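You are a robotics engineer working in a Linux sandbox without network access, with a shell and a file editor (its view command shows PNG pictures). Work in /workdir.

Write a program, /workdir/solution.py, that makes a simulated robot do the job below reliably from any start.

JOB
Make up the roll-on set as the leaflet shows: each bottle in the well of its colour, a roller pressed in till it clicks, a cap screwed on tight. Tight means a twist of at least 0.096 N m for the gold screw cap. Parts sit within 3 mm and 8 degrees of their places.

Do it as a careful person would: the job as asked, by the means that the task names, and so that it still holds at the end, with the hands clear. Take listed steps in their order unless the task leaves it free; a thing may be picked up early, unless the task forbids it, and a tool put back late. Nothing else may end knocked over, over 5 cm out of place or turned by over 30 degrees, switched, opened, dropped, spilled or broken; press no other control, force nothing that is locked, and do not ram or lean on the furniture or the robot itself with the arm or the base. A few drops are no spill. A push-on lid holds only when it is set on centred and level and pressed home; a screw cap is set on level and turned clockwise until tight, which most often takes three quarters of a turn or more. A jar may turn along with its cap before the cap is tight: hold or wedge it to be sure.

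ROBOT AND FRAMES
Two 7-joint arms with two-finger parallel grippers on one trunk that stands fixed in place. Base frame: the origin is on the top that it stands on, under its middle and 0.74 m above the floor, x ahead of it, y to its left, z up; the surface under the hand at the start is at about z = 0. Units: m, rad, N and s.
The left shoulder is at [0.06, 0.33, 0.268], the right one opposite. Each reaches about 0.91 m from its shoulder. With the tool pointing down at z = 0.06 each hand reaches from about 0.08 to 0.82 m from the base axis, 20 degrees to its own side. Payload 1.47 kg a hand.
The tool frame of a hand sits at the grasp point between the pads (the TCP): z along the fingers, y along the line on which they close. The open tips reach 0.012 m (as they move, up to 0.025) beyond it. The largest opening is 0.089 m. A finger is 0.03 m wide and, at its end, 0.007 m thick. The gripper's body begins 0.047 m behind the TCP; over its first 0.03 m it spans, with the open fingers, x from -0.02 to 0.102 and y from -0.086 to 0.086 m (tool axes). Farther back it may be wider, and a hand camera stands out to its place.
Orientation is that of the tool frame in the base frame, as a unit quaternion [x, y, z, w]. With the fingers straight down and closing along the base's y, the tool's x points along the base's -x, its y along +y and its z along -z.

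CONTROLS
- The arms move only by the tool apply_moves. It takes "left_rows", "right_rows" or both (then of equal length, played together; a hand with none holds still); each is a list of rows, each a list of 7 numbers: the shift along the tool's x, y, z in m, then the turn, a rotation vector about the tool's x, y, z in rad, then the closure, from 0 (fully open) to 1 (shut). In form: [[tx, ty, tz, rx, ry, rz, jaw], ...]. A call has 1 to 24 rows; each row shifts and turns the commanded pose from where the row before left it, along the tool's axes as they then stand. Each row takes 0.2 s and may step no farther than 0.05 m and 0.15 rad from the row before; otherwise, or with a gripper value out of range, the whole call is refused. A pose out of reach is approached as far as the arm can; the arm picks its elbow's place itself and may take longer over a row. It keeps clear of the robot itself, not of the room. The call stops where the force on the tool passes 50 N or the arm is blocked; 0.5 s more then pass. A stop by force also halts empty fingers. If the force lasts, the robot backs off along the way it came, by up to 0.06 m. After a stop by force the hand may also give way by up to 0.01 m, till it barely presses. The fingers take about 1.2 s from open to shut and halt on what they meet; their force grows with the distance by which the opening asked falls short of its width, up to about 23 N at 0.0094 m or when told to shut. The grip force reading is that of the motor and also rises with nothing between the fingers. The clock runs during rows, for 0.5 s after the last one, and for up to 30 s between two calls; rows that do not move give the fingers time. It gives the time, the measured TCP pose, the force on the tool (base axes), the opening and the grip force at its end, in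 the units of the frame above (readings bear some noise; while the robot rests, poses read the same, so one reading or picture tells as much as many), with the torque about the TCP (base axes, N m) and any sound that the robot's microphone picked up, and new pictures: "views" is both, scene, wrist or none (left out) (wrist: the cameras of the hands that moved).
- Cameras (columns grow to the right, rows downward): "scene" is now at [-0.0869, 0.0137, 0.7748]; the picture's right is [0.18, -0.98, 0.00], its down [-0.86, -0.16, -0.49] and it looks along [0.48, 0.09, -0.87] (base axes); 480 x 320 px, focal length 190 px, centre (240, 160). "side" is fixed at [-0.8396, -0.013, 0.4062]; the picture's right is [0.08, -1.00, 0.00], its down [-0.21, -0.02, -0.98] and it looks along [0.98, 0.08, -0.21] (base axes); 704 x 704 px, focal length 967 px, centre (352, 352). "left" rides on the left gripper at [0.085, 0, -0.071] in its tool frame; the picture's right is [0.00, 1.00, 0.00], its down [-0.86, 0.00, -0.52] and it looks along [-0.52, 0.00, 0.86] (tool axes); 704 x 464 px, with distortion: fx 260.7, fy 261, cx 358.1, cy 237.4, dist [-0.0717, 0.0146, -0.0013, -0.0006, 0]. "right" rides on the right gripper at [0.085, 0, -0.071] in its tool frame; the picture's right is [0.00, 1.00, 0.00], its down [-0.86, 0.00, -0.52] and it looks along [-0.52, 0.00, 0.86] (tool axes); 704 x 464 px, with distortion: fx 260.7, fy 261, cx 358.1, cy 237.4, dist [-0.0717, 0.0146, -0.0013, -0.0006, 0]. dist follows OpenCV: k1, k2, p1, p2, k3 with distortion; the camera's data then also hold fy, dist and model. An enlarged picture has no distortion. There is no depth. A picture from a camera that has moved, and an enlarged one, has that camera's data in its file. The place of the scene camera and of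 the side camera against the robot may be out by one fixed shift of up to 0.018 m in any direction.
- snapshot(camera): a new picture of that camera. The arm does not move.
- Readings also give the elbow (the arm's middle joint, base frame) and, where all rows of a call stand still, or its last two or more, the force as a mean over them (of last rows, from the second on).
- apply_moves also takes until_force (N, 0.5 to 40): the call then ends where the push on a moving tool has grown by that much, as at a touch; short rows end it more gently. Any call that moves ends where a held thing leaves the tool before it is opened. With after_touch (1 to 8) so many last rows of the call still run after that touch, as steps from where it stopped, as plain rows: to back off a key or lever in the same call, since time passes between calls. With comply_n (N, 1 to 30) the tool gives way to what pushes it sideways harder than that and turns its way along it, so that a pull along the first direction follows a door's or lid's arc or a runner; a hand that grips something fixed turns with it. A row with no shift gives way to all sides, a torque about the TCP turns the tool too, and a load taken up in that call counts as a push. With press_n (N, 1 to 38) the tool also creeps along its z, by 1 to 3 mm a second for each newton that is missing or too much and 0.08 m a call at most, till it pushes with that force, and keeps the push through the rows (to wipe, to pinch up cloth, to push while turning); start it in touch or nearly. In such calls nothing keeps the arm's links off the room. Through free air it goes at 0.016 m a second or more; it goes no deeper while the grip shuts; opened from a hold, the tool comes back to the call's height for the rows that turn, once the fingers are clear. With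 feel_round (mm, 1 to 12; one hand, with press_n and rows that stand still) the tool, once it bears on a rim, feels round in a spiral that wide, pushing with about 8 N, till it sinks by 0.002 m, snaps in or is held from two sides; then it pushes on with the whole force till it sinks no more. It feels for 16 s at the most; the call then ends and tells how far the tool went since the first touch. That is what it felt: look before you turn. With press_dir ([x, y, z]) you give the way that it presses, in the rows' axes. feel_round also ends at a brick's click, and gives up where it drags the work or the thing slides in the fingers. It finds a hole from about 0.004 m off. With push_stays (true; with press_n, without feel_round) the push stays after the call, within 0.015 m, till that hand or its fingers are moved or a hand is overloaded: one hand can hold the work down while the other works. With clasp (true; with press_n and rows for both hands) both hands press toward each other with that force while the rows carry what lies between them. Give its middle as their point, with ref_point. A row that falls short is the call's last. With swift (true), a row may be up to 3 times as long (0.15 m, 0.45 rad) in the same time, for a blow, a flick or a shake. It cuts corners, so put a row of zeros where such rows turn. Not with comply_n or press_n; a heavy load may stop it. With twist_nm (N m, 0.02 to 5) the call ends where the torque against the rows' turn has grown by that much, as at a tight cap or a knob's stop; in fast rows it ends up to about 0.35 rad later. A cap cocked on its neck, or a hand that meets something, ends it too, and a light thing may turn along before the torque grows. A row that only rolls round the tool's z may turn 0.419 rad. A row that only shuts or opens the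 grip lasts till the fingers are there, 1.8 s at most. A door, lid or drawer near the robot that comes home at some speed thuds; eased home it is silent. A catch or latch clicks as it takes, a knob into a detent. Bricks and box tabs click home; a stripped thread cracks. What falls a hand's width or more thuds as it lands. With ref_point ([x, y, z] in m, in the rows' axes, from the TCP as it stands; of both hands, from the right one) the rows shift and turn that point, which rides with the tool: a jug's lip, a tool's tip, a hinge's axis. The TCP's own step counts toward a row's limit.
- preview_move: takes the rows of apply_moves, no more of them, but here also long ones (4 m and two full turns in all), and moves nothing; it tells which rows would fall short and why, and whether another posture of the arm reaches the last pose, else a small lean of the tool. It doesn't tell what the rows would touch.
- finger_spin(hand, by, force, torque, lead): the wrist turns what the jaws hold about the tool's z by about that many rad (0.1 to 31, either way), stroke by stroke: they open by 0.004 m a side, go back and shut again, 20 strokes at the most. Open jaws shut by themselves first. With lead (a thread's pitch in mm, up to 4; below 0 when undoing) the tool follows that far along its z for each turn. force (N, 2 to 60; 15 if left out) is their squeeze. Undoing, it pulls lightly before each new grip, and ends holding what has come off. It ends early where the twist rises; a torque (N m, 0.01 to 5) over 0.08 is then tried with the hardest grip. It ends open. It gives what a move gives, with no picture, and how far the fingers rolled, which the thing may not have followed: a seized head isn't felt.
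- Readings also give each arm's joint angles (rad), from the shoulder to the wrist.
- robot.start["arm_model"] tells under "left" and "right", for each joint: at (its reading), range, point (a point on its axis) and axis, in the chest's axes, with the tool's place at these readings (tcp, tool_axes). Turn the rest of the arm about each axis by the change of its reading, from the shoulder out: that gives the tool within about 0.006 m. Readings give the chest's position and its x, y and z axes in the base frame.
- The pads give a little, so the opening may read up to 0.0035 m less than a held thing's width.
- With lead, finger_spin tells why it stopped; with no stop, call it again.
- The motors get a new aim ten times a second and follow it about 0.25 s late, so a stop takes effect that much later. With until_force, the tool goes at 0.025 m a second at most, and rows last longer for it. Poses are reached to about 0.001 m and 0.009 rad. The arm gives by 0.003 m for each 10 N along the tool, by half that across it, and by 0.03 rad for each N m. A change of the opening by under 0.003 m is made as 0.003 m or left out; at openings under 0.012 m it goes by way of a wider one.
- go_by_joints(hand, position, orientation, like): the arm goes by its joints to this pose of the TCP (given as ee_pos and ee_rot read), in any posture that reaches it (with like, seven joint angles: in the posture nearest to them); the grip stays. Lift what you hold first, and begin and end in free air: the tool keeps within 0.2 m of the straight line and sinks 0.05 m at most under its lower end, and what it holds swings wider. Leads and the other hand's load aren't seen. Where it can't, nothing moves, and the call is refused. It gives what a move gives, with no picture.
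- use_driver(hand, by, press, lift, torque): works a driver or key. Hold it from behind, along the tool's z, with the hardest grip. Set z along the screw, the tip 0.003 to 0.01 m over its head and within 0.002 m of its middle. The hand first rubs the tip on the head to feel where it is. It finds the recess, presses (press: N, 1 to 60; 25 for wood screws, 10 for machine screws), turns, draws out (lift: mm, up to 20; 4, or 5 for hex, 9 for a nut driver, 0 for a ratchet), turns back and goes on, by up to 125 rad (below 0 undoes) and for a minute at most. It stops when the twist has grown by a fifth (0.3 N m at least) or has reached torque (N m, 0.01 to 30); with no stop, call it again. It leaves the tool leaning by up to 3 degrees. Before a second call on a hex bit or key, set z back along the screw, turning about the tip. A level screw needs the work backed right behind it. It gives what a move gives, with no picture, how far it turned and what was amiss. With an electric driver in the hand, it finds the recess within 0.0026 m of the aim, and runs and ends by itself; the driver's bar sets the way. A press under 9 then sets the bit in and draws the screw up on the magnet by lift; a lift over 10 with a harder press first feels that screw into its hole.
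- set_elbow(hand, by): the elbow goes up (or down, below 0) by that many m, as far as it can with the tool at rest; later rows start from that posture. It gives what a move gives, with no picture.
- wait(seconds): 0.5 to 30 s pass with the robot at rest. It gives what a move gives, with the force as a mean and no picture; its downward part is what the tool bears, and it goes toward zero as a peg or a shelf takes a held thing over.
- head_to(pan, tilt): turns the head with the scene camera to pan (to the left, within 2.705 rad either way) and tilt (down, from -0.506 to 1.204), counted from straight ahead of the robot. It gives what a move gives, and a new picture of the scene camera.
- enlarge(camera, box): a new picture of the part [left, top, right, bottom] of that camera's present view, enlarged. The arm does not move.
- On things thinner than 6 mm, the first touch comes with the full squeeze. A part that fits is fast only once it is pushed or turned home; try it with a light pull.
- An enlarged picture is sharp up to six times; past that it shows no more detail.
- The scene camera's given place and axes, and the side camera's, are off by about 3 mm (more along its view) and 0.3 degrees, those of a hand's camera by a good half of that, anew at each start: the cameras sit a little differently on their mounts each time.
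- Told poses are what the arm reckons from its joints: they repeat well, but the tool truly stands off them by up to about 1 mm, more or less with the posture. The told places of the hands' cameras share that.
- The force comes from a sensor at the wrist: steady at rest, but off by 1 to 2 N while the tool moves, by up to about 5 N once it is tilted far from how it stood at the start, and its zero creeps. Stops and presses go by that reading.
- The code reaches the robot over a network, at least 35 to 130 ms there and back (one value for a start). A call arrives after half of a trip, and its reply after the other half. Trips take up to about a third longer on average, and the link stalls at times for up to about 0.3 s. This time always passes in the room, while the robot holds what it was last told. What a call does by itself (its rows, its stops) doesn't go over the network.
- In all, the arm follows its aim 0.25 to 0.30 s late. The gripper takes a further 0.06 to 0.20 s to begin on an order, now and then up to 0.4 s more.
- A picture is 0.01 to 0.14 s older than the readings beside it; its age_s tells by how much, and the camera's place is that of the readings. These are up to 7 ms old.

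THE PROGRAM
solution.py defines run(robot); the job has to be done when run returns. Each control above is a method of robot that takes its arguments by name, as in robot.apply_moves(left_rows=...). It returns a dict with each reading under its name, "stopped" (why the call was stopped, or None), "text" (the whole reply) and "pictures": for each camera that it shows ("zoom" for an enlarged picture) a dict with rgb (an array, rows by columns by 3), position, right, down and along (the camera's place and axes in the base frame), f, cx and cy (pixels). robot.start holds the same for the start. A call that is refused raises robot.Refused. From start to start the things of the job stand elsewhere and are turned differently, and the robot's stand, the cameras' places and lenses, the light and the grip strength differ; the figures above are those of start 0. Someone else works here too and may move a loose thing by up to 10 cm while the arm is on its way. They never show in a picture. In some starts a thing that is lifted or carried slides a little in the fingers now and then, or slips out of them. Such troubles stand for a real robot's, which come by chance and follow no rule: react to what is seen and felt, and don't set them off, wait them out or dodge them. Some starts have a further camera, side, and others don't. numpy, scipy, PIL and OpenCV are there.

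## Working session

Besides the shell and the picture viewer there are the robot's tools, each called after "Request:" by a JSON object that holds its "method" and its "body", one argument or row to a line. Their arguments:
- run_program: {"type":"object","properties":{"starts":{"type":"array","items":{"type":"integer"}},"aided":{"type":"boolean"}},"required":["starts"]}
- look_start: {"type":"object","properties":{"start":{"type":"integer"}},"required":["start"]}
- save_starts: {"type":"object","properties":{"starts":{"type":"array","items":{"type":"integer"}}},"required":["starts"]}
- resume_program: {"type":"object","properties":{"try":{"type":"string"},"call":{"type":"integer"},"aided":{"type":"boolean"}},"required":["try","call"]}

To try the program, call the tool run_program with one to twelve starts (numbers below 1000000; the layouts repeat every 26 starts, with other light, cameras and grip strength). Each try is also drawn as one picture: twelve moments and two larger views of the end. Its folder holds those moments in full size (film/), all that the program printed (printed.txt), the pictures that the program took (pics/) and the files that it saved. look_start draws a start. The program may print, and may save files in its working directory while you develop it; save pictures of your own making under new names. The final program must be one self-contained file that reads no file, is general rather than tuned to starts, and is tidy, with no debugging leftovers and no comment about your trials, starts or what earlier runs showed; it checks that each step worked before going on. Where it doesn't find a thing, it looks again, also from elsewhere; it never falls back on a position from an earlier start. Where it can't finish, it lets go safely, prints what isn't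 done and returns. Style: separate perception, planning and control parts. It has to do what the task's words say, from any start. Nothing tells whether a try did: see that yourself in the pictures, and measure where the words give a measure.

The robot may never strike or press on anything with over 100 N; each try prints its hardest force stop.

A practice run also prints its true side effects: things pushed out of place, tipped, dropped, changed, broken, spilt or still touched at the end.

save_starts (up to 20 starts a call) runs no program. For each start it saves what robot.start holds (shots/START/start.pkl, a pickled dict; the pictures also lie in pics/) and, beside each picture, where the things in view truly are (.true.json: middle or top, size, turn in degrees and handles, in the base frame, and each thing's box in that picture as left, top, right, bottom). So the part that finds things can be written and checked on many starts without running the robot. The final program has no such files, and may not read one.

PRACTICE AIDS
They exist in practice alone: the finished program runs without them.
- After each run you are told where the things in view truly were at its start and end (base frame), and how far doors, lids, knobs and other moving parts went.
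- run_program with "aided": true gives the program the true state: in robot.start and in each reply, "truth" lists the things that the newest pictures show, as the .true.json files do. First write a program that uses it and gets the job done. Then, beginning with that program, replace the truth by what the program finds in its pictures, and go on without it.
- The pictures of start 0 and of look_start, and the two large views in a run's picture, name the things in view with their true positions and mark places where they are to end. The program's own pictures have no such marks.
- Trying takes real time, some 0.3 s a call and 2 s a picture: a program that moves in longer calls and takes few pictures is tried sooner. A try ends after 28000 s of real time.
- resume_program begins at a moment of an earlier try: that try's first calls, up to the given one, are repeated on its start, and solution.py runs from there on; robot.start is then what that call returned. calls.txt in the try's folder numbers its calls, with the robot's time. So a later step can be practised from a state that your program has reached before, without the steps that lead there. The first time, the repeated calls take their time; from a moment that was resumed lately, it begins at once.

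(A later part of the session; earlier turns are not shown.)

```bash
cd /workdir; cat dev/src/40_arm.py
```

```text
# ======================================================================================
# PLANNING
# ======================================================================================

def about(axis, angles):
    """Rotations about y (axis 1) or z (axis 2), one for each angle."""
    angles = np.asarray(angles, float)
    i, j = (axis + 1) % 3, (axis + 2) % 3
    matrices = np.zeros(angles.shape + (3, 3))
    matrices[..., axis, axis] = 1
    matrices[..., i, i] = matrices[..., j, j] = np.cos(angles)
    matrices[..., j, i] = np.sin(angles)
    matrices[..., i, j] = -np.sin(angles)
    return matrices


def wrapped(angles):
    return (angles + np.pi) % (2 * np.pi) - np.pi


class Arm:
    """Kinematics of one arm, whose joints turn about z, y, z, y, z, y, z when it stands upright."""

    LIMIT_MARGIN = np.array([0.2, 0.2, 0.2, 0.07, 0.2, 0.15, 0.12])
    LINK_RADII = np.array([0.095, 0.06, 0.065, 0.082, 0.06, 0.052, 0.052, 0.058, 0.048, 0.042])

    def __init__(self, model, chest):
        points, axes = np.array(model["point"]) + chest, unit(model["axis"])
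        upright, tool = np.eye(4), pose(np.array(model["tcp"]) + chest, np.array(model["tool_axes"]).T)
        joints, self.signs = [], np.ones(7)
        for i, reading in enumerate(model["at"]):
            point, axis = to_world(upright, points[i]), upright[:3, :3] @ axes[i]
            joints.append(point)
            self.signs[i] = np.sign(axis[2 - i % 2])
            back = turn(axis, -reading)
            upright = pose(point - back @ point, back) @ upright
        tool = upright @ tool
        self.shoulder = joints[1]
        self.upper, self.fore, self.last = joints[3] - joints[1], joints[5] - joints[3], tool[:3, 3] - joints[5]
        self.tool_axes = np.round(tool[:3, :3])
        self.low = np.array(model["range"])[:, 0] + self.LIMIT_MARGIN
        self.high = np.array(model["range"])[:, 1] - self.LIMIT_MARGIN
        self.foot = Body("arm foot", ARM_FOOT, pose(self.shoulder * (1, 1, 0)))

    def forward(self, postures):
        """Tool poses, and the centres of the spheres that cover the links, for joint angles."""
        q = np.atleast_2d(postures) * self.signs
        upper = about(2, q[:, 0]) @ about(1, q[:, 1]) @ about(2, q[:, 2])
        fore = upper @ about(1, q[:, 3])
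        last = fore @ about(2, q[:, 4]) @ about(1, q[:, 5])
        elbow = self.shoulder + upper @ self.upper
        wrist = elbow + fore @ self.fore
        tools = np.tile(np.eye(4), (len(q), 1, 1))
        tools[:, :3, :3] = last @ about(2, q[:, 6]) @ self.tool_axes
        tools[:, :3, 3] = wrist + last @ self.last
        links = [self.shoulder + upper @ (self.upper * share) for share in ((0, 0, 0), (0, 0, 0.38), (0.4, 0, 0.68))]
        links += [elbow] + [wrist - fore @ (self.fore * (0, 0, share)) for share in (0.72, 0.48, 0.24, 0)]
        links += [wrist + last @ (self.last * share) for share in ((0.9, 0, 0.03), (1, 0, 0.26))]
        return tools, np.stack(links, axis=1)

    def tool(self, posture):
        return self.forward(posture)[0][0]

    def postures(self, tool, step=0.04):
        """All postures that reach a tool pose, sampled along the last joint's range."""
        q7 = np.arange(-np.pi, np.pi, step)
        last = tool[:3, :3] @ self.tool_axes.T @ about(2, -q7)
        span = tool[:3, 3] - last @ self.last - self.shoulder
        lengths = norm(self.upper), norm(self.fore)
        bend = (norm(span) ** 2 - lengths[0] ** 2 - lengths[1] ** 2) / (2 * lengths[0] * lengths[1])
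        straight = np.arctan2(self.upper[0], self.upper[2]) - np.arctan2(self.fore[0], self.fore[2])
        q4 = straight + np.arccos(np.clip(bend, -1, 1))
        in_fore = about(1, -q4) @ self.upper + self.fore
        in_last = np.einsum("nji,nj->ni", last, span)
        lean = in_fore[:, 2] / np.hypot(in_last[:, 0], in_last[:, 2])
        solvable = (np.abs(bend) < 0.97) & (np.abs(lean) < 1)
        found = []
        for wrist_side in (-1, 1):
            q6 = wrapped(wrist_side * np.arccos(np.clip(lean, -1, 1)) - np.arctan2(in_last[:, 0], in_last[:, 2]))
            turned = np.einsum("nij,nj->ni", about(1, q6), in_last)
            q5 = np.arctan2(in_fore[:, 1], in_fore[:, 0]) - np.arctan2(turned[:, 1], turned[:, 0])
            upper = last @ about(1, -q6) @ about(2, -q5) @ about(1, -q4)
            for side in (-1, 1):
                q1 = np.arctan2(side * upper[:, 1, 2], side * upper[:, 0, 2])
                q2 = side * np.arccos(np.clip(upper[:, 2, 2], -1, 1))
                q3 = np.arctan2(side * upper[:, 2, 1], -side * upper[:, 2, 0])
                found.append(np.column_stack([q1, q2, q3, q4, wrapped(q5), q6, q7])[solvable])
        found = np.vstack(found) * self.signs
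        return found[((found > self.low) & (found < self.high)).all(1)]

    def follow(self, posture, tool):
        """The posture that the arm slides into when its tool moves a short way to this pose."""
        posture = np.array(posture, float)
        for _ in range(6):
            tools = self.forward(np.vstack([posture, posture + 1e-4 * np.eye(7)]))[0]
            turns = Rotation.from_matrix(tool[:3, :3] @ tools[:, :3, :3].transpose(0, 2, 1)).as_rotvec()
            misses = np.hstack([tool[:3, 3] - tools[:, :3, 3], 0.3 * turns])
            slope = (misses[0] - misses[1:]).T / 1e-4
            posture += slope.T @ np.linalg.solve(slope @ slope.T + 1e-4 * np.eye(6), misses[0])
        in_range = (posture > self.low - 0.7 * self.LIMIT_MARGIN) & (posture < self.high + 0.7 * self.LIMIT_MARGIN)
        return posture if in_range.all() and norm(misses[0]) < MM else None


ARM_BERTH = 0.03
ELBOW_LIMIT = -0.105


def awkwardness(postures):
    """How far postures are from the plain one with the elbow up and the wrist unturned."""
    q = np.abs(postures)
    return 0.8 * q[..., 2] ** 2 + 0.12 * q[..., 4] ** 2 + 0.3 * np.maximum(q[..., 1] - 0.9, 0) ** 2


def travel(start, postures):
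    """A measure of the time and the sweep that it takes to go from one posture to others."""
    change = np.abs(postures - start)
    return 0.4 * change.max(-1) + 0.12 * change[..., :6].sum(-1)


def hand_spheres(opening, fine=False):
    """Spheres (x, y, z, radius) that cover the gripper; `fine` gives the fingers as surface points."""
    half, tip = opening / 2 / MM, tip_reach(opening) / MM
    spheres = [(0, y, z, r) for y in (-28, 0, 28) for z, r in ((-68, 25), (-95, 30))]
    spheres += [(0, -12, -132, 38), (0, 12, -132, 38), (-38, 0, -86, 22), (-38, 0, -105, 22),
                (87, 0, -73, 21), (62, 0, -98, 13)]
    finger = [(0, half + 11, tip - 45, 15), (0, half + 26, tip - 62, 13), (0, half + 33, tip - 80, 13)]
    if fine:
        finger += [(x, half + y, tip - z, 0) for x in np.linspace(-15, 15, 7) for y in (0, 7.5)
                   for z in ((0 if abs(x) < 15 else 2), 6, 12, 19, 27, 36)]
        finger += [(x, half + 10.5, tip - z, 4.5) for x in (-3.5, 3.5) for z in (12, 18, 25, 32)]
    else:
        finger += [(x, half + 4, tip - z, 10) for x in (-8, 8) for z in (7, 24)]
    spheres += [(x, side * y, z, r) for x, y, z, r in finger for side in (-1, 1)]
    return np.array(spheres) * MM


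def cover(body):
    """Spheres (x, y, z, radius) that cover a part."""
    radius, half_length = norm(body.solid.corners[:, :2]).max(), body.solid.high[2]
    heights = np.linspace(-1, 1, 3) * (half_length - 0.6 * radius)
    return np.column_stack([to_world(body.pose, np.outer(heights, Z)), np.full(3, 1.1 * radius)])


def placed(tools, spheres):
    """Centres of the tool's spheres for each tool pose."""
    return spheres[:, :3] @ tools[:, :3, :3].transpose(0, 2, 1) + tools[:, None, :3, 3]


def gaps_to(bodies, centres, radii, horizon=0.06):
    """For each row of spheres, its least distance from the bodies, up to the horizon."""
    gaps = np.full(len(centres), horizon)
    if not len(centres):
        return gaps
    low, high = centres.min((0, 1)), centres.max((0, 1))
    middle, extent = (low + high)[None] / 2, norm(high - low) / 2 + np.max(radii) + horizon
    for body in bodies:
        if body.distance(middle)[0] < extent:
            gaps = np.minimum(gaps, (body.distance(centres) - radii).min(-1))
    return gaps


def gaps_between(centres, radii, others, other_radii):
    """For each row of spheres, its least distance from the other spheres."""
    squared = (centres ** 2).sum(-1)[..., None] + (others ** 2).sum(-1)[..., None, :]
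    distances = np.sqrt(np.maximum(squared - 2 * centres @ np.swapaxes(others, -1, -2), 0))
    return (distances - radii[:, None] - other_radii).min((1, 2))


class Space:
    """The room that one arm has, with the things about it and the other arm at rest."""

    def __init__(self, arm, spheres, bodies, other=None):
        self.arm, self.spheres, self.bodies, self.other = arm, spheres, bodies, other

    def occupied(self, posture, wide=0.0):
        """Centres and radii of the spheres that cover the arm and its hand, with a `wide` berth round the links."""
        tools, links = self.arm.forward(posture)
        return np.vstack([links[0], placed(tools, self.spheres)[0]]), np.r_[Arm.LINK_RADII + wide, self.spheres[:, 3]]

    def gaps(self, postures, with_hand=True):
        """The clearance of each posture; without the hand, only the hand's to the robot counts."""
        tools, links = self.arm.forward(postures)
        hand, hand_radii, link_radii = placed(tools, self.spheres), self.spheres[:, 3], Arm.LINK_RADII
        outer, outer_radii = np.hstack([links[:, 6:], hand]), np.r_[link_radii[6:], hand_radii]
        gaps = [gaps_to(self.bodies, links[:, 2:], link_radii[2:]),
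                gaps_to([self.arm.foot], outer, outer_radii),
                gaps_between(hand, hand_radii, links[:, :6], link_radii[:6]),
                links[:, 3, 0] - ELBOW_LIMIT]
        if with_hand:
            gaps.append(gaps_to(self.bodies, hand, hand_radii))
        if self.other is not None:
            gaps.append(gaps_between(links, link_radii, *self.other))
            if with_hand:
                gaps.append(gaps_between(hand, hand_radii, *self.other))
        return np.min(gaps, axis=0)

    def best_posture(self, tool, start, margin=0.012, then=()):
        """The cheapest clear posture for a tool pose from which the tool can go on straight to `then`."""
        postures = self.arm.postures(tool)
        if not len(postures):
            return None, np.inf
        costs = awkwardness(postures) + travel(start, postures)
        order = np.argsort(costs)[:160]
        postures, gaps = postures[order], self.gaps(postures[order], with_hand=False)
        costs = np.where(gaps > margin, costs[order] + 30 * np.maximum(0.04 - gaps, 0), np.inf)
        for i in np.argsort(costs)[:24:4]:
            if np.isfinite(costs[i]) and all(self.leads_to(postures[i], goal, margin) for goal in then):
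                return postures[i], costs[i]
        return None, np.inf

    def leads_to(self, posture, tool, margin):
        end = self.arm.follow(posture, tool)
        return end is not None and self.gaps(end, with_hand=False)[0] > margin / 2

    def advance(self, a, b, margin):
        """The farthest posture on the even way from a to b that is reached clear of things, or None.

        Both a and b count as clear; where one of them has less room than the margin, the way may too.
        """
        postures = np.linspace(a, b, int(np.abs(b - a).max() / 0.03) + 3)
        tips, gaps = self.arm.forward(postures)[0][:, :3, 3], self.gaps(postures)
        leaving, arriving = (np.minimum(gaps[end] + 0.1 * norm(tips - tips[end]), margin) for end in (0, -1))
        if (gaps >= np.minimum(leaving, arriving) - 0.002).all():
            return b
        good = np.flatnonzero(np.cumprod(gaps >= leaving - 0.002) * (gaps >= leaving))
        return postures[good[-2]] if len(good) > 4 else None

    def grow(self, tree, target, margin):
        """Add to a tree of ways the one that comes nearest to a posture, and return it."""
        way = tree[np.argmin(travel(np.array([way[-1] for way in tree]), target))]
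        end = self.advance(way[-1], target, margin)
        if end is not None:
            tree.append(way + [end])
            return tree[-1]
        return None

    def path(self, start, goal, margin, seed=0):
        """Postures to pass on the way to the goal, found by growing a tree from each end; or None."""
        random, trees = np.random.default_rng(seed), ([[start]], [[goal]])
        raised = (self.arm.follow(q, shifted(self.arm.tool(q), rise * Z)) for rise in (0.05, 0.12) for q in (start, goal))
        drawn = (np.clip(start + random.random(7) * (goal - start) + random.normal(0, 0.25 + i / 500, 7), self.arm.low, self.arm.high)
                 for i in range(500))
        for i, target in enumerate(itertools.chain([goal], raised, drawn)):
            if i and (target is None or self.gaps(target)[0] < margin):
                continue
            first = (i + 1) % 2 if i else 0
            way = self.grow(trees[first], target, margin)
            other = way and self.grow(trees[1 - first], way[-1], margin)
            if other and other[-1] is way[-1]:
                return self.smoothed((way + other[-2::-1])[::1 - 2 * first], margin)
        return None

    def smoothed(self, postures, margin):
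        kept, i = [], 0
        while i < len(postures) - 1:
            j = next(j for j in range(len(postures) - 1, i, -1)
                     if j == i + 1 or self.advance(postures[i], postures[j], margin) is postures[j])
            kept += self.legs(postures[i], postures[j])
            i = j
        return kept

    def legs(self, a, b):
        """The even way from a to b, cut so that the tool keeps near the straight line in each leg."""
        tips = self.arm.forward(np.linspace(a, b, 13))[0][:, :3, 3]
        bulge, sag = norm(tips - np.linspace(tips[0], tips[-1], 13)).max(), tips[[0, -1], 2].min() - tips[:, 2].min()
        return [b] if bulge < 0.15 and sag < 0.035 else self.legs(a, (a + b) / 2) + self.legs((a + b) / 2, b)
```

```bash
cd /workdir; cat dev/src/50_plan.py
```

```text
OTHER = {"left": "right", "right": "left"}
FIT, PASS, SHIFT = "fit", "pass", "shift"
HOVER = 0.08
STANDOFF = 0.055


@dataclass(eq=False)
class Grasps:
    """Holds on a part that share a use and a width; `tools` are the tool's poses in the part's frame.

    The use is to FIT the part from above, to PASS it to the other hand, or just to SHIFT it into the open.
    The open fingers have to clear `span`, and they shut to `width`.
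    """
    use: str
    span: float
    width: float
    tools: np.ndarray
    costs: np.ndarray


def all_round(kind, use, span, width, holds):
    """Grasps from (tool, cost) pairs, repeated round the part's axis."""
    rolls = np.array([pose(rotation=turn(Z, roll * DEG)) for roll in range(0, 360, 15 if kind.round else 90)])
    tools, costs = map(np.array, zip(*holds))
    return Grasps(use, span, width, (rolls[:, None] @ tools).reshape(-1, 4, 4), np.tile(costs, len(rolls)))


def pad_pose(pitch, tip, width):
    """The tool's pose with the middle of its fingertips at `tip`; pitch 0 is from the top, 90 degrees from the side."""
    return pose(tip, turn(Y, pitch + np.pi)) @ pose((0, 0, -tip_reach(width)))


@functools.cache
def direct_grasps(kind):
    """Holds on the upper portion along the axis, and holds on the lower portion that leave the upper one free."""
    upper_width, lower_width, widest = kind.widths
    fitting = [(pad_pose(0, (kind.upper + short) * Z, upper_width), 100 * short)
               for short in (0, 1.5 * MM if kind is ROLLERS else 5 * MM)]
    pitches = {ROLLERS: (90, 180), CAPS: (90, 105, 165, 180), BOTTLES: (90, 105, 120, 135)}[kind]
    depths = {ROLLERS: (6, 4.5), CAPS: (8, 5), BOTTLES: (8, 3.5, -1)}[kind]
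    passing = []
    for degrees, depth in itertools.product(pitches, depths):
        pitch = degrees * DEG
        corner = -depth * MM * (135 - degrees) / 45 if degrees < 150 else FINGER_HALF_WIDTH * (degrees - 120) / 60
        tip = corner + FINGER_HALF_WIDTH * np.cos(pitch), 0, kind.lower - FINGER_HALF_WIDTH * np.sin(pitch)
        cost = 1 + 0.08 * (depths[0] - depth) + 0.02 * min(degrees - 90, 180 - degrees)
        passing.append((pad_pose(pitch, tip, lower_width) @ pose(rotation=turn(Z, np.pi)), cost))
    span = max(lower_width, widest - 3 * MM)
    return all_round(kind, FIT, upper_width, upper_width, fitting), all_round(kind, PASS, span, lower_width, passing)


@functools.cache
def shifting_grasps(kind):
    """Holds across the middle from any side and from end to end; a light part squares itself as the fingers shut."""
    families, asides = [], (0, -4, 4, -8, 8, -11, 11)
    for skew in (0, -12, 12, -22, 22, 90, 80, 100):
        crosswise, rotation = skew > 45, turn(X, skew * DEG)
        heights = kind.solid.corners @ rotation[:, 1]
        middle = (0 if crosswise or kind is not ROLLERS else -2.2 * MM) * Z
        middle = middle + rotation[:, 1] * ((heights.max() + heights.min()) / 2 - middle @ rotation[:, 1])
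        width, holds = kind.length if crosswise else kind.widths[2], []
        for pitch, flipped, depth, aside in itertools.product(
                (90,) if crosswise and skew == 90 else range(0, 181, 15), (False, True), (7, 5), asides):
            tool = pose(middle, rotation) @ pad_pose(pitch * DEG, (0, 0, 0), width)
            cost = 4 + 0.1 * (7 - depth) + 0.006 * aside ** 2 + 0.03 * min(abs(skew), abs(90 - skew)) + 0.6 * crosswise
            holds.append((tool @ pose((aside * MM, 0, depth * MM), turn(Z, np.pi * flipped)), cost))
        families.append(all_round(kind, SHIFT, np.ptp(heights), width, holds))
    return families


def backed_off(tool, distance):
    return tool @ pose((0, 0, -distance))


def short_of(tool):
    """Where a taking hand waits: back and to one side, so that its camera sees the part from two ways as it comes."""
    return tool @ pose((-0.025, 0, -STANDOFF))


@dataclass(eq=False)
class Pick:
    """A plan to take up a part; `hold` is the tool's pose in the part's frame."""
    part: Part
    use: str
    hold: np.ndarray
    width: float
    opening: float
    cost: float
    side: str = None
    posture: np.ndarray = None

    @property
    def tool(self):
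        return self.part.pose @ self.hold


def clear_picks(part, grasps, bodies):
    """The picks among these grasps for which the hand has room as it comes in open and then shuts."""
    tools, picks = part.pose @ grasps.tools, []
    leans = np.arccos(np.clip(-tools[:, 2, 2], -1, 1))
    for slack, cramped in ((0.012, 0), (0.007, 0.4), (0.004, 1.2)):
        opening, costs = min(grasps.span + slack, FULL_OPENING), grasps.costs + cramped + 2 * leans ** 2
        hand = hand_spheres(opening, fine=True)
        tips = hand[hand[:, 2] > tip_reach(opening) - 3 * MM]
        sweep = np.vstack([hand - (0, 0, back, 0) for back in (0, 0.012, 0.035, HOVER)] + [hand_spheres(grasps.width, fine=True)])
        sweep[:, 3] += 0.03 * np.maximum(-sweep[:, 2], 0)
        kept = np.flatnonzero(leans < 50 * DEG)
        for spheres, most in ((tips, 150), (sweep, 40)):
            gaps = gaps_to(bodies, placed(tools[kept], spheres), spheres[:, 3], horizon=0.004)
            totals = costs[kept] + 0.5 * np.maximum(3 - gaps / MM, 0)
            order = [i for i in np.argsort(totals) if gaps[i] > 1.2 * MM][:most]
            kept, totals = kept[order], totals[order]
        picks += [Pick(part, grasps.use, grasps.tools[i], grasps.width, opening, total) for i, total in zip(kept, totals)]
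    return picks


class Planner:
    """Chooses holds, postures and places for the two arms in a scene."""

    def __init__(self, arms, scene):
        self.arms, self.scene = arms, scene
        self.meetings = {}

    def space(self, side, spheres=None, other=None, but=None):
        """The room for one arm; without `other`, the other arm is taken to make way."""
        if other is None:
            other = self.arms[OTHER[side]].shoulder[None], Arm.LINK_RADII[:1] + ARM_BERTH
        return Space(self.arms[side], hand_spheres(0.04) if spheres is None else spheres, self.scene.bodies(but), other)

    def pick(self, parts, postures, shunned=()):
        """The best way to take up one of these parts, or None."""
        for families in (direct_grasps, shifting_grasps):
            picks = [pick for part in parts for grasps in families(part.kind)
                     for pick in clear_picks(part, grasps, self.scene.bodies(but=part))]
            best = None
            for pick in sorted(picks, key=lambda pick: pick.cost)[:300]:
                if best and pick.cost + 0.3 > best.cost:
                    break
                for side, start in postures.items():
                    hover = backed_off(pick.tool, HOVER)
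                    posture, effort = self.space(side).best_posture(hover, start, then=[pick.tool])
                    cost = pick.cost + 0.4 * effort + 2 * sum(alike(pick.tool, tool) for tool in shunned)
                    if cost < (best.cost if best else np.inf) and self.berth(side, posture, postures) is not None:
                        best = replace(pick, cost=cost, side=side, posture=posture)
            if best:
                return best
        return None

    def meeting_tools(self, load):
        """Poses for the giving tool such that both tools lean alike, with a cost for each place."""
        axis = load[:3, 2]
        pitch = angle_between(Z, -axis)
        places = itertools.product((0.2, 0.27, 0.34, 0.41), (-0.12, -0.04, 0.04, 0.12, 0.2, 0.28), (0.11, 0.15, 0.2, 0.27, 0.34))
        for place, way, skew in itertools.product(places, np.arange(0, 360, 30) * DEG, (0, -20 * DEG, 20 * DEG)):
            along = np.sin(pitch / 2 + skew) * heading(way) - np.cos(pitch / 2 + skew) * Z
            rotation = frame(along, -Z)
            over_stand = FURNITURE["stand"].distance(to_local(self.scene.board, np.array([place]) * (1, 1, 0)))[0] < 0.03
            yield pose(place - rotation @ load[:3, 3], rotation), 8 * place[2] + abs(skew) + 0.7 * over_stand

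    def ranked_meetings(self, giver, load, kind):
        """Meeting places with their costs, in the order of their ease for both arms; it is kept for like holds."""
        key = giver, round(angle_between(Z, load[:3, 2]) / (15 * DEG))
        if key not in self.meetings:
            toward, ranked = unit(self.arms[OTHER[giver]].shoulder - self.arms[giver].shoulder), []
            for tool, cost in self.meeting_tools(load):
                if unit(tool[:3, 2] * (1, 1, 0)) @ toward > 0.4:
                    tools = tool, taking_tools(tool, tool @ load, kind)[0]
                    for side, goal in zip((giver, OTHER[giver]), tools):
                        cost += awkwardness(self.arms[side].postures(goal, 0.2)).min(initial=np.inf)
                    ranked.append((cost, tool))
            self.meetings[key] = sorted((pair for pair in ranked if np.isfinite(pair[0])), key=lambda pair: pair[0])
        return self.meetings[key]

    def meetings_for(self, giver, load, postures):
        """Costs, postures of the giver, and postures of the taker short of the part, for passing on a held part."""
        taker, kind = OTHER[giver], load.kind
        giving = np.vstack([hand_spheres(kind.widths[1] + 0.012), cover(load)])
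        taking, space = hand_spheres(kind.widths[2] + 0.012), self.space(giver, giving)
        for cost, tool in self.ranked_meetings(giver, load.pose, kind)[:300]:
            if gaps_to(space.bodies, placed(tool[None], giving), giving[:, 3])[0] < 0.02:
                continue
            give, effort = space.best_posture(tool, postures[giver], 0.02, then=[backed_off(tool, STANDOFF)])
            if give is None:
                continue
            other = self.space(taker, taking, space.occupied(give, ARM_BERTH))
            retreat = self.arms[giver].follow(give, backed_off(tool, STANDOFF))
            for goal in taking_tools(tool, tool @ load.pose, kind):
                take, other_effort = other.best_posture(short_of(goal), postures[taker], 0.02, then=[goal])
                if take is None or not hands_clear(tool, giving, goal, taking):
                    continue
                gaps = other.gaps(take)[0], self.space(giver, giving, other.occupied(take, ARM_BERTH)).gaps(retreat)[0]
                if min(gaps) > 0.008:
                    yield cost + 0.3 * (effort + other_effort) + 30 * np.maximum(0.045 - np.array(gaps), 0).sum(), give, take

    def meetings_by_ease(self, giver, load, postures):
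        found = itertools.islice(self.meetings_for(giver, load, postures), 16)
        return [meeting[1:] for meeting in sorted(found, key=lambda meeting: meeting[0])]

    def parks(self, side):
        """Postures in which an arm waits high above the table."""
        arm, space = self.arms[side], self.space(side, hand_spheres(FULL_OPENING))
        outward = np.sign(arm.shoulder[1])
        for degrees, radius in itertools.product((-10, 10, -30, 50, 100), (0.3, 0.26)):
            way = heading(outward * degrees * DEG)
            postures = arm.postures(pose(arm.shoulder * (1, 1, 0) + radius * way + 0.33 * Z, frame(-Z, -way)))
            for posture in postures[np.argsort(awkwardness(postures))[:1]]:
                if space.gaps(posture)[0] > 0.025:
                    yield posture

    def berth(self, side, posture, postures):
        """A posture for the other arm, its present one if that will do, that leaves room for this one's."""
        other = OTHER[side]
        centres, radii = self.space(side, hand_spheres(FULL_OPENING)).occupied(posture)
        for berth in itertools.chain([postures[other]], self.parks(other)):
            if gaps_between(centres[None], radii, *self.space(other, hand_spheres(FULL_OPENING)).occupied(berth))[0] > 0.03 + ARM_BERTH:
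                return berth
        return None

    def reach(self, side, tools, start, spheres=None, back=HOVER):
        """Of several tool poses, the easiest to come down to, and the posture `back` short of it."""
        space, options = self.space(side, spheres), []
        for tool, cost in tools:
            posture, effort = space.best_posture(backed_off(tool, back), start, then=[tool])
            if posture is not None and space.gaps(posture)[0] > 0.01:
                options.append((cost + effort, tool, posture))
        return min(options, key=lambda option: option[0])[1:] if options else (None, None)

    def open_places(self, part):
        """Poses in which a part could be laid with room all round it, nearest first."""
        grid = np.array(list(itertools.product(np.arange(0.12, 0.6, 0.015), np.arange(-0.3, 0.45, 0.015), [0.0])))
        ring = np.array([radius * heading(a) + 0.003 * Z for radius in (0.015, 0.03, 0.045) for a in np.arange(12) * 30 * DEG])
        bodies, places = self.scene.bodies(but=part), []
        for level, surface in ((0, "table"), (BOARD_TOP, "board")):
            around = grid[:, None] + level * Z + ring * (1 + part.kind.length / 0.15, 1 + part.kind.length / 0.15, 1)
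            under = FURNITURE[surface].distance(to_local(self.scene.board, around - 0.005 * Z)).max(1) < 0
            edge = FURNITURE["table"].distance(to_local(self.scene.board, grid - 0.05 * Z)) < -0.049
            room = gaps_to([body for body in bodies if body.name not in ("table", surface)], around, 0)
            places += [(norm(place - part.centre) - 6 * min(gap, 0.03), place + level * Z)
                       for place, gap in zip(grid[under & edge], room[under & edge]) if gap > 0.004]
        return [place for _, place in sorted(places, key=lambda pair: pair[0])]


def resting_pose(part, place):
    """The pose in which a part rests at a place, turned as little as may be from its present one."""
    rest = min(part.kind.rests, key=lambda rest: abs(rest - angle_between(part.axis, Z)))
    axis = np.cos(rest) * Z + np.sin(rest) * unit(part.axis * (1, 1, 0))
    rotation = turn(unit(np.cross(part.axis, axis)), angle_between(part.axis, axis)) @ part.pose[:3, :3]
    return pose(place + resting_height(part.kind, rotation) * Z, rotation)


def yawed(at, angle):
    return pose(at[:3, 3], turn(Z, angle) @ at[:3, :3])


def alike(a, b):
    return norm(a[:3, 3] - b[:3, 3]) < 0.01 and norm(rotation_between(a, b)) < 0.2


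def taking_tools(giving_tool, held, kind):
    """The two poses in which the other hand takes a part's upper portion, closing across the giver's fingers."""
    reach = to_local(held, to_world(giving_tool, fingers(kind.widths[1]).corners))
    top = reach[norm(reach[:, :2]) < 0.035, 2].max()
    tip = held @ pose((0, 0, max(kind.upper, top + 3 * MM) + tip_reach(kind.widths[0])))
    return [pose(tip[:3, 3], frame(-tip[:3, 2], sign * giving_tool[:3, 1])) for sign in (1, -1)]


def hands_clear(tool, spheres, other_tool, other_spheres):
    """Whether two hands keep apart, leaving aside their fingertips, which interlace."""
    bulk, other_bulk = (hand[hand[:, 2] < -0.03] for hand in (spheres, other_spheres))
    return gaps_between(placed(tool[None], bulk), bulk[:, 3], placed(other_tool[None], other_bulk)[0], other_bulk[:, 3])[0] > 0.008
```

```bash
cd /workdir; cat dev/src/60_control.py dev/src/70_job.py
```

```text
# ======================================================================================
# CONTROL
# ======================================================================================

class Trouble(Exception):
    """A step did not work out."""


class NoWay(Trouble):
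    """An arm found no clear way to a posture."""


class Hand:
    """One arm with its gripper and its camera. `load` is the part it holds, in the tool frame."""

    def __init__(self, robot, side):
        self.robot, self.side = robot, side
        self.arm = Arm(robot.start["arm_model"][side], np.array(robot.start["chest position"]))
        self.lens = robot.start["pictures"][side]
        self.camera = Camera()
        self.read(robot.start)
        self.aim, self.asked_opening = self.pose, FULL_OPENING
        self.load, self.load_width = None, 0.0

    def read(self, reply):
        self.pose = pose(reply[f"{self.side}_ee_pos"], Rotation.from_quat(reply[f"{self.side}_ee_rot"]).as_matrix())
        self.posture = np.array(reply[f"{self.side}_joint angles"])
        self.opening = reply[f"{self.side}_opening"]
        self.force = np.array(reply[f"{self.side}_ft_force"])
        self.moment = np.array(reply[f"{self.side}_moment"])
        return reply

    def settle(self, reply, aim=None):
        """Keep track of the commanded pose and of the load; after a stop or a push, only the measured pose is known."""
        astray = aim is None or reply["stopped"] or norm(aim[:3, 3] - self.pose[:3, 3]) > 1.2 * MM \
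            or norm(rotation_between(aim, self.pose)) > 0.012
        self.aim = self.pose if astray else aim
        if self.load is not None and not self.holds(self.load_width):
            lost, self.load = self.load, None
            raise Trouble(f"the {lost.name} left the {self.side} hand")
        return reply

    def rest(self):
        self.settle(self.read(self.robot.wait(seconds=1)))

    def go(self, posture, tool=None, halvings=2):
        """Turn the joints evenly to a posture, in halves if need be; tell whether the arm got there."""
        tool = self.arm.tool(posture) if tool is None else tool
        try:
            reply = self.read(self.robot.go_by_joints(
                hand=self.side, position=tool[:3, 3].tolist(), like=posture.tolist(),
                orientation=Rotation.from_matrix(tool[:3, :3]).as_quat().tolist()))
        except self.robot.Refused:
            return halvings and self.go((self.posture + posture) / 2, None, halvings - 1) and self.go(posture, tool, halvings - 1)
        if self.settle(reply, tool)["stopped"]:
            raise Trouble(f"the {self.side} arm was stopped: {reply['stopped']}")
        return np.abs(self.posture - posture).max() < 0.5

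    def spheres(self):
        hand = hand_spheres(self.opening)
        return hand if self.load is None else np.vstack([hand, cover(self.load)])

    def fingers(self):
        return Body("fingers", fingers(self.opening), self.pose)

    def held(self):
        """The part in the hand, in the base frame."""
        return Part(self.load.colour, self.pose @ self.load.pose)

    def holds(self, width):
        return width - 0.005 < self.opening < width + 0.009

    def height_over(self, goal):
        return self.pose[2, 3] - goal[2, 3]

    def rows(self, goal, step):
        turning = rotation_between(self.aim, goal)
        shift = goal[:3, 3] - self.aim[:3, 3]
        count = int(min(24, max(norm(shift) / step, norm(turning) / 0.12) + 1))
        stages = [between(self.aim, goal, i / count) for i in range(count)]
        return [[*(shift / count @ stage[:3, :3]), *(turning / count), self.closure] for stage in stages]

    @property
    def closure(self):
        return float(np.clip(1 - self.asked_opening / FULL_OPENING, 0, 1))

    def play(self, rows, **options):
        rows = np.array(rows, float).tolist()
        return self.read(self.robot.apply_moves(**{f"{self.side}_rows": rows}, **options))

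    def slide(self, goal, step=0.025, **options):
        """Move the tool straight to a pose, and tell whether it got there without a stop."""
        return not self.settle(self.play(self.rows(goal, step), **options), goal)["stopped"]

    def press(self, force, rows):
        """Creep straight down, or push with this force, giving way to the sides; tell whether something snapped."""
        reply = self.settle(self.play([[0, 0, 0, 0, 0, 0, self.closure]] * rows, press_n=force, comply_n=1,
                                      press_dir=(-self.pose[2, :3]).tolist()))
        return any(sound in line for line in reply["text"].splitlines() if "heard" in line for sound in ("snap", "click"))

    def spin(self, angle, torque):
        """Screw what stands between the fingers, and end open; return the angle turned and whether the twist rose."""
        reply = self.settle(self.read(self.robot.finger_spin(
            hand=self.side, by=angle, torque=torque, lead=float(np.sign(angle)) * THREAD_PITCH / MM)))
        self.asked_opening = self.opening
        return abs(reply["fingers rolled"]), bool(reply["stopped"])

    def twist(self, angle):
        """Roll the tool a little, and return the torque that it then exerts."""
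        before = self.moment
        self.slide(self.aim @ pose(rotation=turn(Z, angle)))
        return abs((self.moment - before) @ self.pose[:3, 2])

    def grip(self, opening):
        self.asked_opening = opening
        self.play([[0, 0, 0, 0, 0, 0, self.closure]])

    def grasp(self, load, width):
        """Shut the fingers on a part, and tell whether they met it."""
        self.grip(0)
        if self.holds(width):
            self.load, self.load_width = load, self.opening
        return self.load is not None

    def release(self, slack=0.012):
        self.load = None
        self.grip(min(self.opening + slack, FULL_OPENING))

    def look(self):
        return View(self.robot.snapshot(camera=self.side)["pictures"][self.side], self.camera)

    def zoom(self, point, radius):
        """An enlarged picture of the ball about a point."""
        local = to_local(self.pose @ CAMERA_MOUNT, point)
        lens, (height, width) = self.lens, self.lens["rgb"].shape[:2]
        plane = local[:2] / max(local[2], 0.01)
        squared = min(plane @ plane, 3.0)
        pixel = (lens["cx"], lens["cy"]) + lens["f"] * plane * (1 + lens["dist"][0] * squared + lens["dist"][1] * squared ** 2)
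        half = np.clip(lens["f"] * radius * np.sqrt(1 + squared) / max(local[2], 0.01) / height, 1 / 12, 0.49)
        half = half * np.array([width, height])
        pixel = np.clip(pixel, half, (width, height) - half)
        box = np.r_[pixel - half, pixel + half].round().astype(int).tolist()
        return View(self.robot.enlarge(camera=self.side, box=box)["pictures"]["zoom"], self.camera)


class Arms:
    """Moves the two arms through the room, clear of things and of each other."""

    def __init__(self, hands, planner):
        self.hands, self.planner = hands, planner
        self.seeds = itertools.count()

    def postures(self):
        return {side: hand.posture for side, hand in self.hands.items()}

    def other(self, hand):
        return self.hands[OTHER[hand.side]]

    def room(self, hand):
        other = self.other(hand)
        occupied = self.planner.space(other.side, other.spheres()).occupied(other.posture, ARM_BERTH)
        return self.planner.space(hand.side, hand.spheres(), occupied)

    def travel(self, hand, posture, tool=None):
        """Take a hand to a posture while the other one stays where it is; after a refusal, by a wider way."""
        for margin in (0.018, 0.033, 0.048):
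            path = self.room(hand).path(hand.posture, posture, margin, next(self.seeds))
            if path and all(hand.go(waypoint) for waypoint in path[:-1]) and hand.go(posture, tool):
                return
        raise NoWay(f"there is no clear way for the {hand.side} arm")

    def bring(self, hand, posture, tool=None):
        """Take a hand to a posture, once the other one has made way."""
        other = self.other(hand)
        berth = self.planner.berth(hand.side, posture, self.postures())
        try:
            if berth is not None and berth is not other.posture:
                self.travel(other, berth)
            self.travel(hand, posture, tool)
        except NoWay:
            self.park(hand)
            self.park(other, [] if berth is None else [berth])
            self.travel(hand, posture, tool)

    def park(self, hand, preferred=()):
        """Take a hand high above the table, if there is a way."""
        for posture in [*preferred, *self.planner.parks(hand.side)][:4]:
            if np.abs(posture - hand.posture).max() < 0.2:
                return
            if self.room(hand).gaps(posture)[0] > 0.02:
                with contextlib.suppress(NoWay):
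                    return self.travel(hand, posture)


# ======================================================================================
# JOB
# ======================================================================================

class Surveyor:
    """Looks the table over with the hands' cameras and keeps the scene up to date."""

    LOOKOUTS = (("left", 0.3, 0.18), ("right", 0.3, -0.12), ("left", 0.45, 0.25), ("right", 0.42, -0.02))
    STATIONS = ((0.2, 0.045, 1), (-0.18, 0.045, 1), (0.17, -0.05, -1), (-0.15, -0.05, -1))
    SPARE_STATIONS = ((0.32, 0.2, 1), (-0.03, 0.12, 1), (-0.3, -0.1, -1), (0.36, -0.1, -1), (0, 0, -1), (0.1, 0.12, -1))

    def __init__(self, arms, planner, scene):
        self.arms, self.planner, self.scene = arms, planner, scene

    def find_board(self):
        for side, x, y in self.LOOKOUTS:
            hand = self.arms.hands[side]
            _, posture = self.planner.reach(side, [(pose((x, y, 0.34), frame(-Z, -X)), 0)], hand.posture, back=0)
            if posture is None:
                continue
            self.arms.bring(hand, posture)
            view = hand.look()
            found = find_stand(view)
            if found:
                self.scene.board, self.scene.wells = refine_stand([view], *found).pose, found[1]
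                return
        raise Trouble("the stand was not found")

    def visit(self, u, v, facing, hands=None):
        """Bring a hand to a station over the board, and return it; each hand has its own end of the board."""
        board = self.scene.board
        tool = board @ pose((u, v, 0.32), frame(-Z, facing * Y))
        for hand in hands or sorted(self.arms.hands.values(), key=lambda hand: -u * to_local(board, hand.arm.shoulder)[0]):
            _, posture = self.planner.reach(hand.side, [(tool, 0)], hand.posture, back=0)
            if posture is not None:
                self.arms.bring(hand, posture)
                return hand
        return None

    def calibrate(self, hand):
        """Learn the camera's white from the marble, and its place from the fingertips; return a view."""
        for station in sorted(self.STATIONS, key=lambda station: (-station[2], station[0] * hand.arm.shoulder[1] < 0)):
            if self.visit(*station, hands=[hand]):
                hand.camera.white = white_of(hand.look(), self.scene.board)
                offset, share = camera_offset(hand.zoom(hand.pose[:3, 3], 0.055), hand.opening)
                if share > 0.35:
                    hand.camera.offset = offset
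                    return hand.look()
        raise Trouble(f"the {hand.side} camera could not be calibrated")

    def first_survey(self):
        self.find_board()
        views = [self.calibrate(hand) for hand in self.arms.hands.values()]
        self.scene.board = refine_stand(views, self.scene.board, self.scene.wells).pose
        self.scene.leaflet = find_leaflet(views, self.scene.board) or self.scene.leaflet
        self.survey(list(KIND_OF_COLOUR))

    def second_survey(self):
        """Find the stand and the loose parts anew."""
        hand = self.visit(*self.STATIONS[0]) or self.visit(*self.STATIONS[1])
        view = hand and hand.look()
        if view:
            view.screens = self.scene.fitted()
            found = refine_stand([view], self.scene.board, self.scene.wells)
            if found.share > 0.5:
                self.scene.board = found.pose
            else:
                self.find_board()
        self.survey(list(KIND_OF_COLOUR))

    def survey(self, colours, stations=STATIONS):
        """Find the loose parts of these colours anew."""
        scene, taken, places = self.scene, [], []
        others = [part for part in scene.loose if part.colour not in colours]
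        known = scene.known() + others
        for u, v, facing in stations:
            hand = self.visit(u, v, facing)
            if hand is None:
                continue
            wide, zooms, centres = hand.look(), [], []
            fresh = [wide.on_level(pixel, 0.02) for colour in colours for pixel in spots(wide, colour, scene.board, known)]
            places = fresh + places
            for place in places:
                near = abs(to_local(scene.board, place)[0] - 1.5 * u) < 0.3 or stations is not self.STATIONS
                if near and wide.shows(wide.project(place), 8) and all(norm(place - centre) > 0.022 for centre in centres):
                    centres.append(place)
                    zooms.append(hand.zoom(place, 0.055))
            taken.append((wide, zooms))
        scene.loose = others + find_parts(colours, taken, scene.board, known)

    def loose(self, colour):
        """The loose parts of a colour; where none is known, look again, also from elsewhere."""
        for stations in (None, self.STATIONS, self.SPARE_STATIONS):
            if stations:
                self.survey([colour], stations)
            parts = [part for part in self.scene.loose if part.colour == colour]
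            if parts:
                return parts
        raise Trouble(f"no {colour} {KIND_OF_COLOUR[colour].name} was found")

    def forget(self, colour):
        self.scene.loose = [part for part in self.scene.loose if part.colour != colour]


class Handler:
    """Takes parts up and turns them, by passing them on or laying them down, until they can be fitted."""

    def __init__(self, arms, planner, scene, surveyor):
        self.arms, self.planner, self.scene, self.surveyor = arms, planner, scene, surveyor
        self.missed = []

    def fetch(self, colour):
        """Return a hand that holds a part of this colour from the top."""
        for _ in range(6):
            pick = self.planner.pick(self.surveyor.loose(colour), self.arms.postures(), self.missed)
            if pick is None:
                raise Trouble(f"there is no room to take up a {colour} {KIND_OF_COLOUR[colour].name}")
            hand = self.arms.hands[pick.side]
            if not self.take_up(hand, pick):
                continue
            if pick.use == FIT:
                return hand
            if pick.use == PASS:
                return self.pass_on(hand)
            self.lay_down(hand)
        raise Trouble(f"no {colour} {KIND_OF_COLOUR[colour].name} could be taken up")

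    def take_up(self, hand, pick):
        """Carry out a pick, unless a close look shows that the part is not as it was thought to be."""
        hand.grip(pick.opening)
        self.arms.bring(hand, pick.posture, backed_off(pick.tool, HOVER))
        view = hand.zoom(pick.part.centre, 0.75 * pick.part.kind.length + 0.005)
        part = refit(pick.part, view)
        if part is None:
            self.surveyor.forget(pick.part.colour)
            return False
        righted = right_way_round(part, [view])
        self.scene.loose[self.scene.loose.index(pick.part)] = righted
        if righted is not part:
            return False
        tool = part.pose @ pick.hold
        hand.slide(backed_off(tool, 0.05))
        arrived = hand.slide(tool, until_force=4) or norm(hand.pose[:3, 3] - tool[:3, 3]) < 2 * MM
        if not (arrived and hand.grasp(Part(part.colour, inverse(pick.hold)), pick.width)):
            hand.grip(pick.opening)
            self.missed.append(tool)
            raise Trouble(f"the {hand.side} hand missed the {part.name}")
        self.scene.loose.remove(part)
        hand.slide(backed_off(tool, HOVER), step=0.012)
        return True

    def meet(self, giver, taker):
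        """Bring the two hands together for a pass."""
        for give, take in self.planner.meetings_by_ease(giver.side, giver.load, self.arms.postures())[:4]:
            with contextlib.suppress(NoWay):
                self.arms.bring(giver, give)
                return self.arms.travel(taker, take)
        raise Trouble(f"there is no place to pass the {giver.load.name} on")

    def pass_on(self, giver):
        """Pass the held part to the other hand, which takes it from the top; return that hand."""
        taker, kind = self.arms.other(giver), giver.load.kind
        taker.grip(kind.widths[2] + 0.010)
        self.meet(giver, taker)
        part, views = giver.held(), []
        for _ in range(2):
            views.append(taker.zoom(part.centre, 0.6 * kind.length + 0.008))
            views[-1].screens = [giver.fingers(), taker.fingers()]
            part = fit_held(giver.held(), giver.pose, views, spread((2.5, 1.5, 2.5), (1, 6, 1)))
            if part is None:
                raise Trouble(f"the {giver.load.name} is not seen in the {giver.side} hand")
            tool = min(taking_tools(giver.pose, part.pose, kind), key=lambda tool: norm(rotation_between(taker.pose, tool)))
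            taker.slide(backed_off(tool, kind.length / 2 - kind.upper + 0.008))
        arrived = taker.slide(tool, until_force=4) or norm(taker.pose[:3, 3] - tool[:3, 3]) < 2.5 * MM
        if not (arrived and taker.grasp(Part(part.colour, inverse(tool) @ part.pose), kind.widths[0])):
            taker.grip(kind.widths[2] + 0.010)
            taker.slide(backed_off(tool, STANDOFF))
            raise Trouble(f"the {taker.side} hand did not get the {part.name}")
        giver.release(kind.widths[2] + 0.010 - giver.opening)
        giver.slide(backed_off(giver.aim, STANDOFF))
        self.arms.park(giver)
        return taker

    def lay_down(self, hand):
        """Lay the held part down gently where there is room round it."""
        held, load = hand.held(), hand.load
        for place in self.planner.open_places(held)[:40:2]:
            rest = resting_pose(held, place)
            if (rest @ inverse(load.pose))[2, 2] > -np.cos(40 * DEG):
                rest = pose(place + resting_height(load.kind, held.pose[:3, :3]) * Z, held.pose[:3, :3])
            tools = [(yawed(rest, yaw * DEG) @ inverse(load.pose), 0) for yaw in (0, 45, -45, 90, -90, 180)]
            tool, posture = self.planner.reach(hand.side, tools, hand.posture, hand.spheres())
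            if tool is not None:
                break
        else:
            raise Trouble(f"there is no room to lay the {load.name} down")
        self.arms.bring(hand, posture, backed_off(tool, HOVER))
        hand.slide(shifted(tool, 0.02 * Z))
        hand.slide(shifted(tool, -0.004 * Z), step=0.002, until_force=3)
        hand.slide(shifted(hand.aim, 0.5 * MM * Z))
        hand.release(0.014)
        hand.slide(backed_off(hand.aim, HOVER))
        self.surveyor.forget(load.colour)
```

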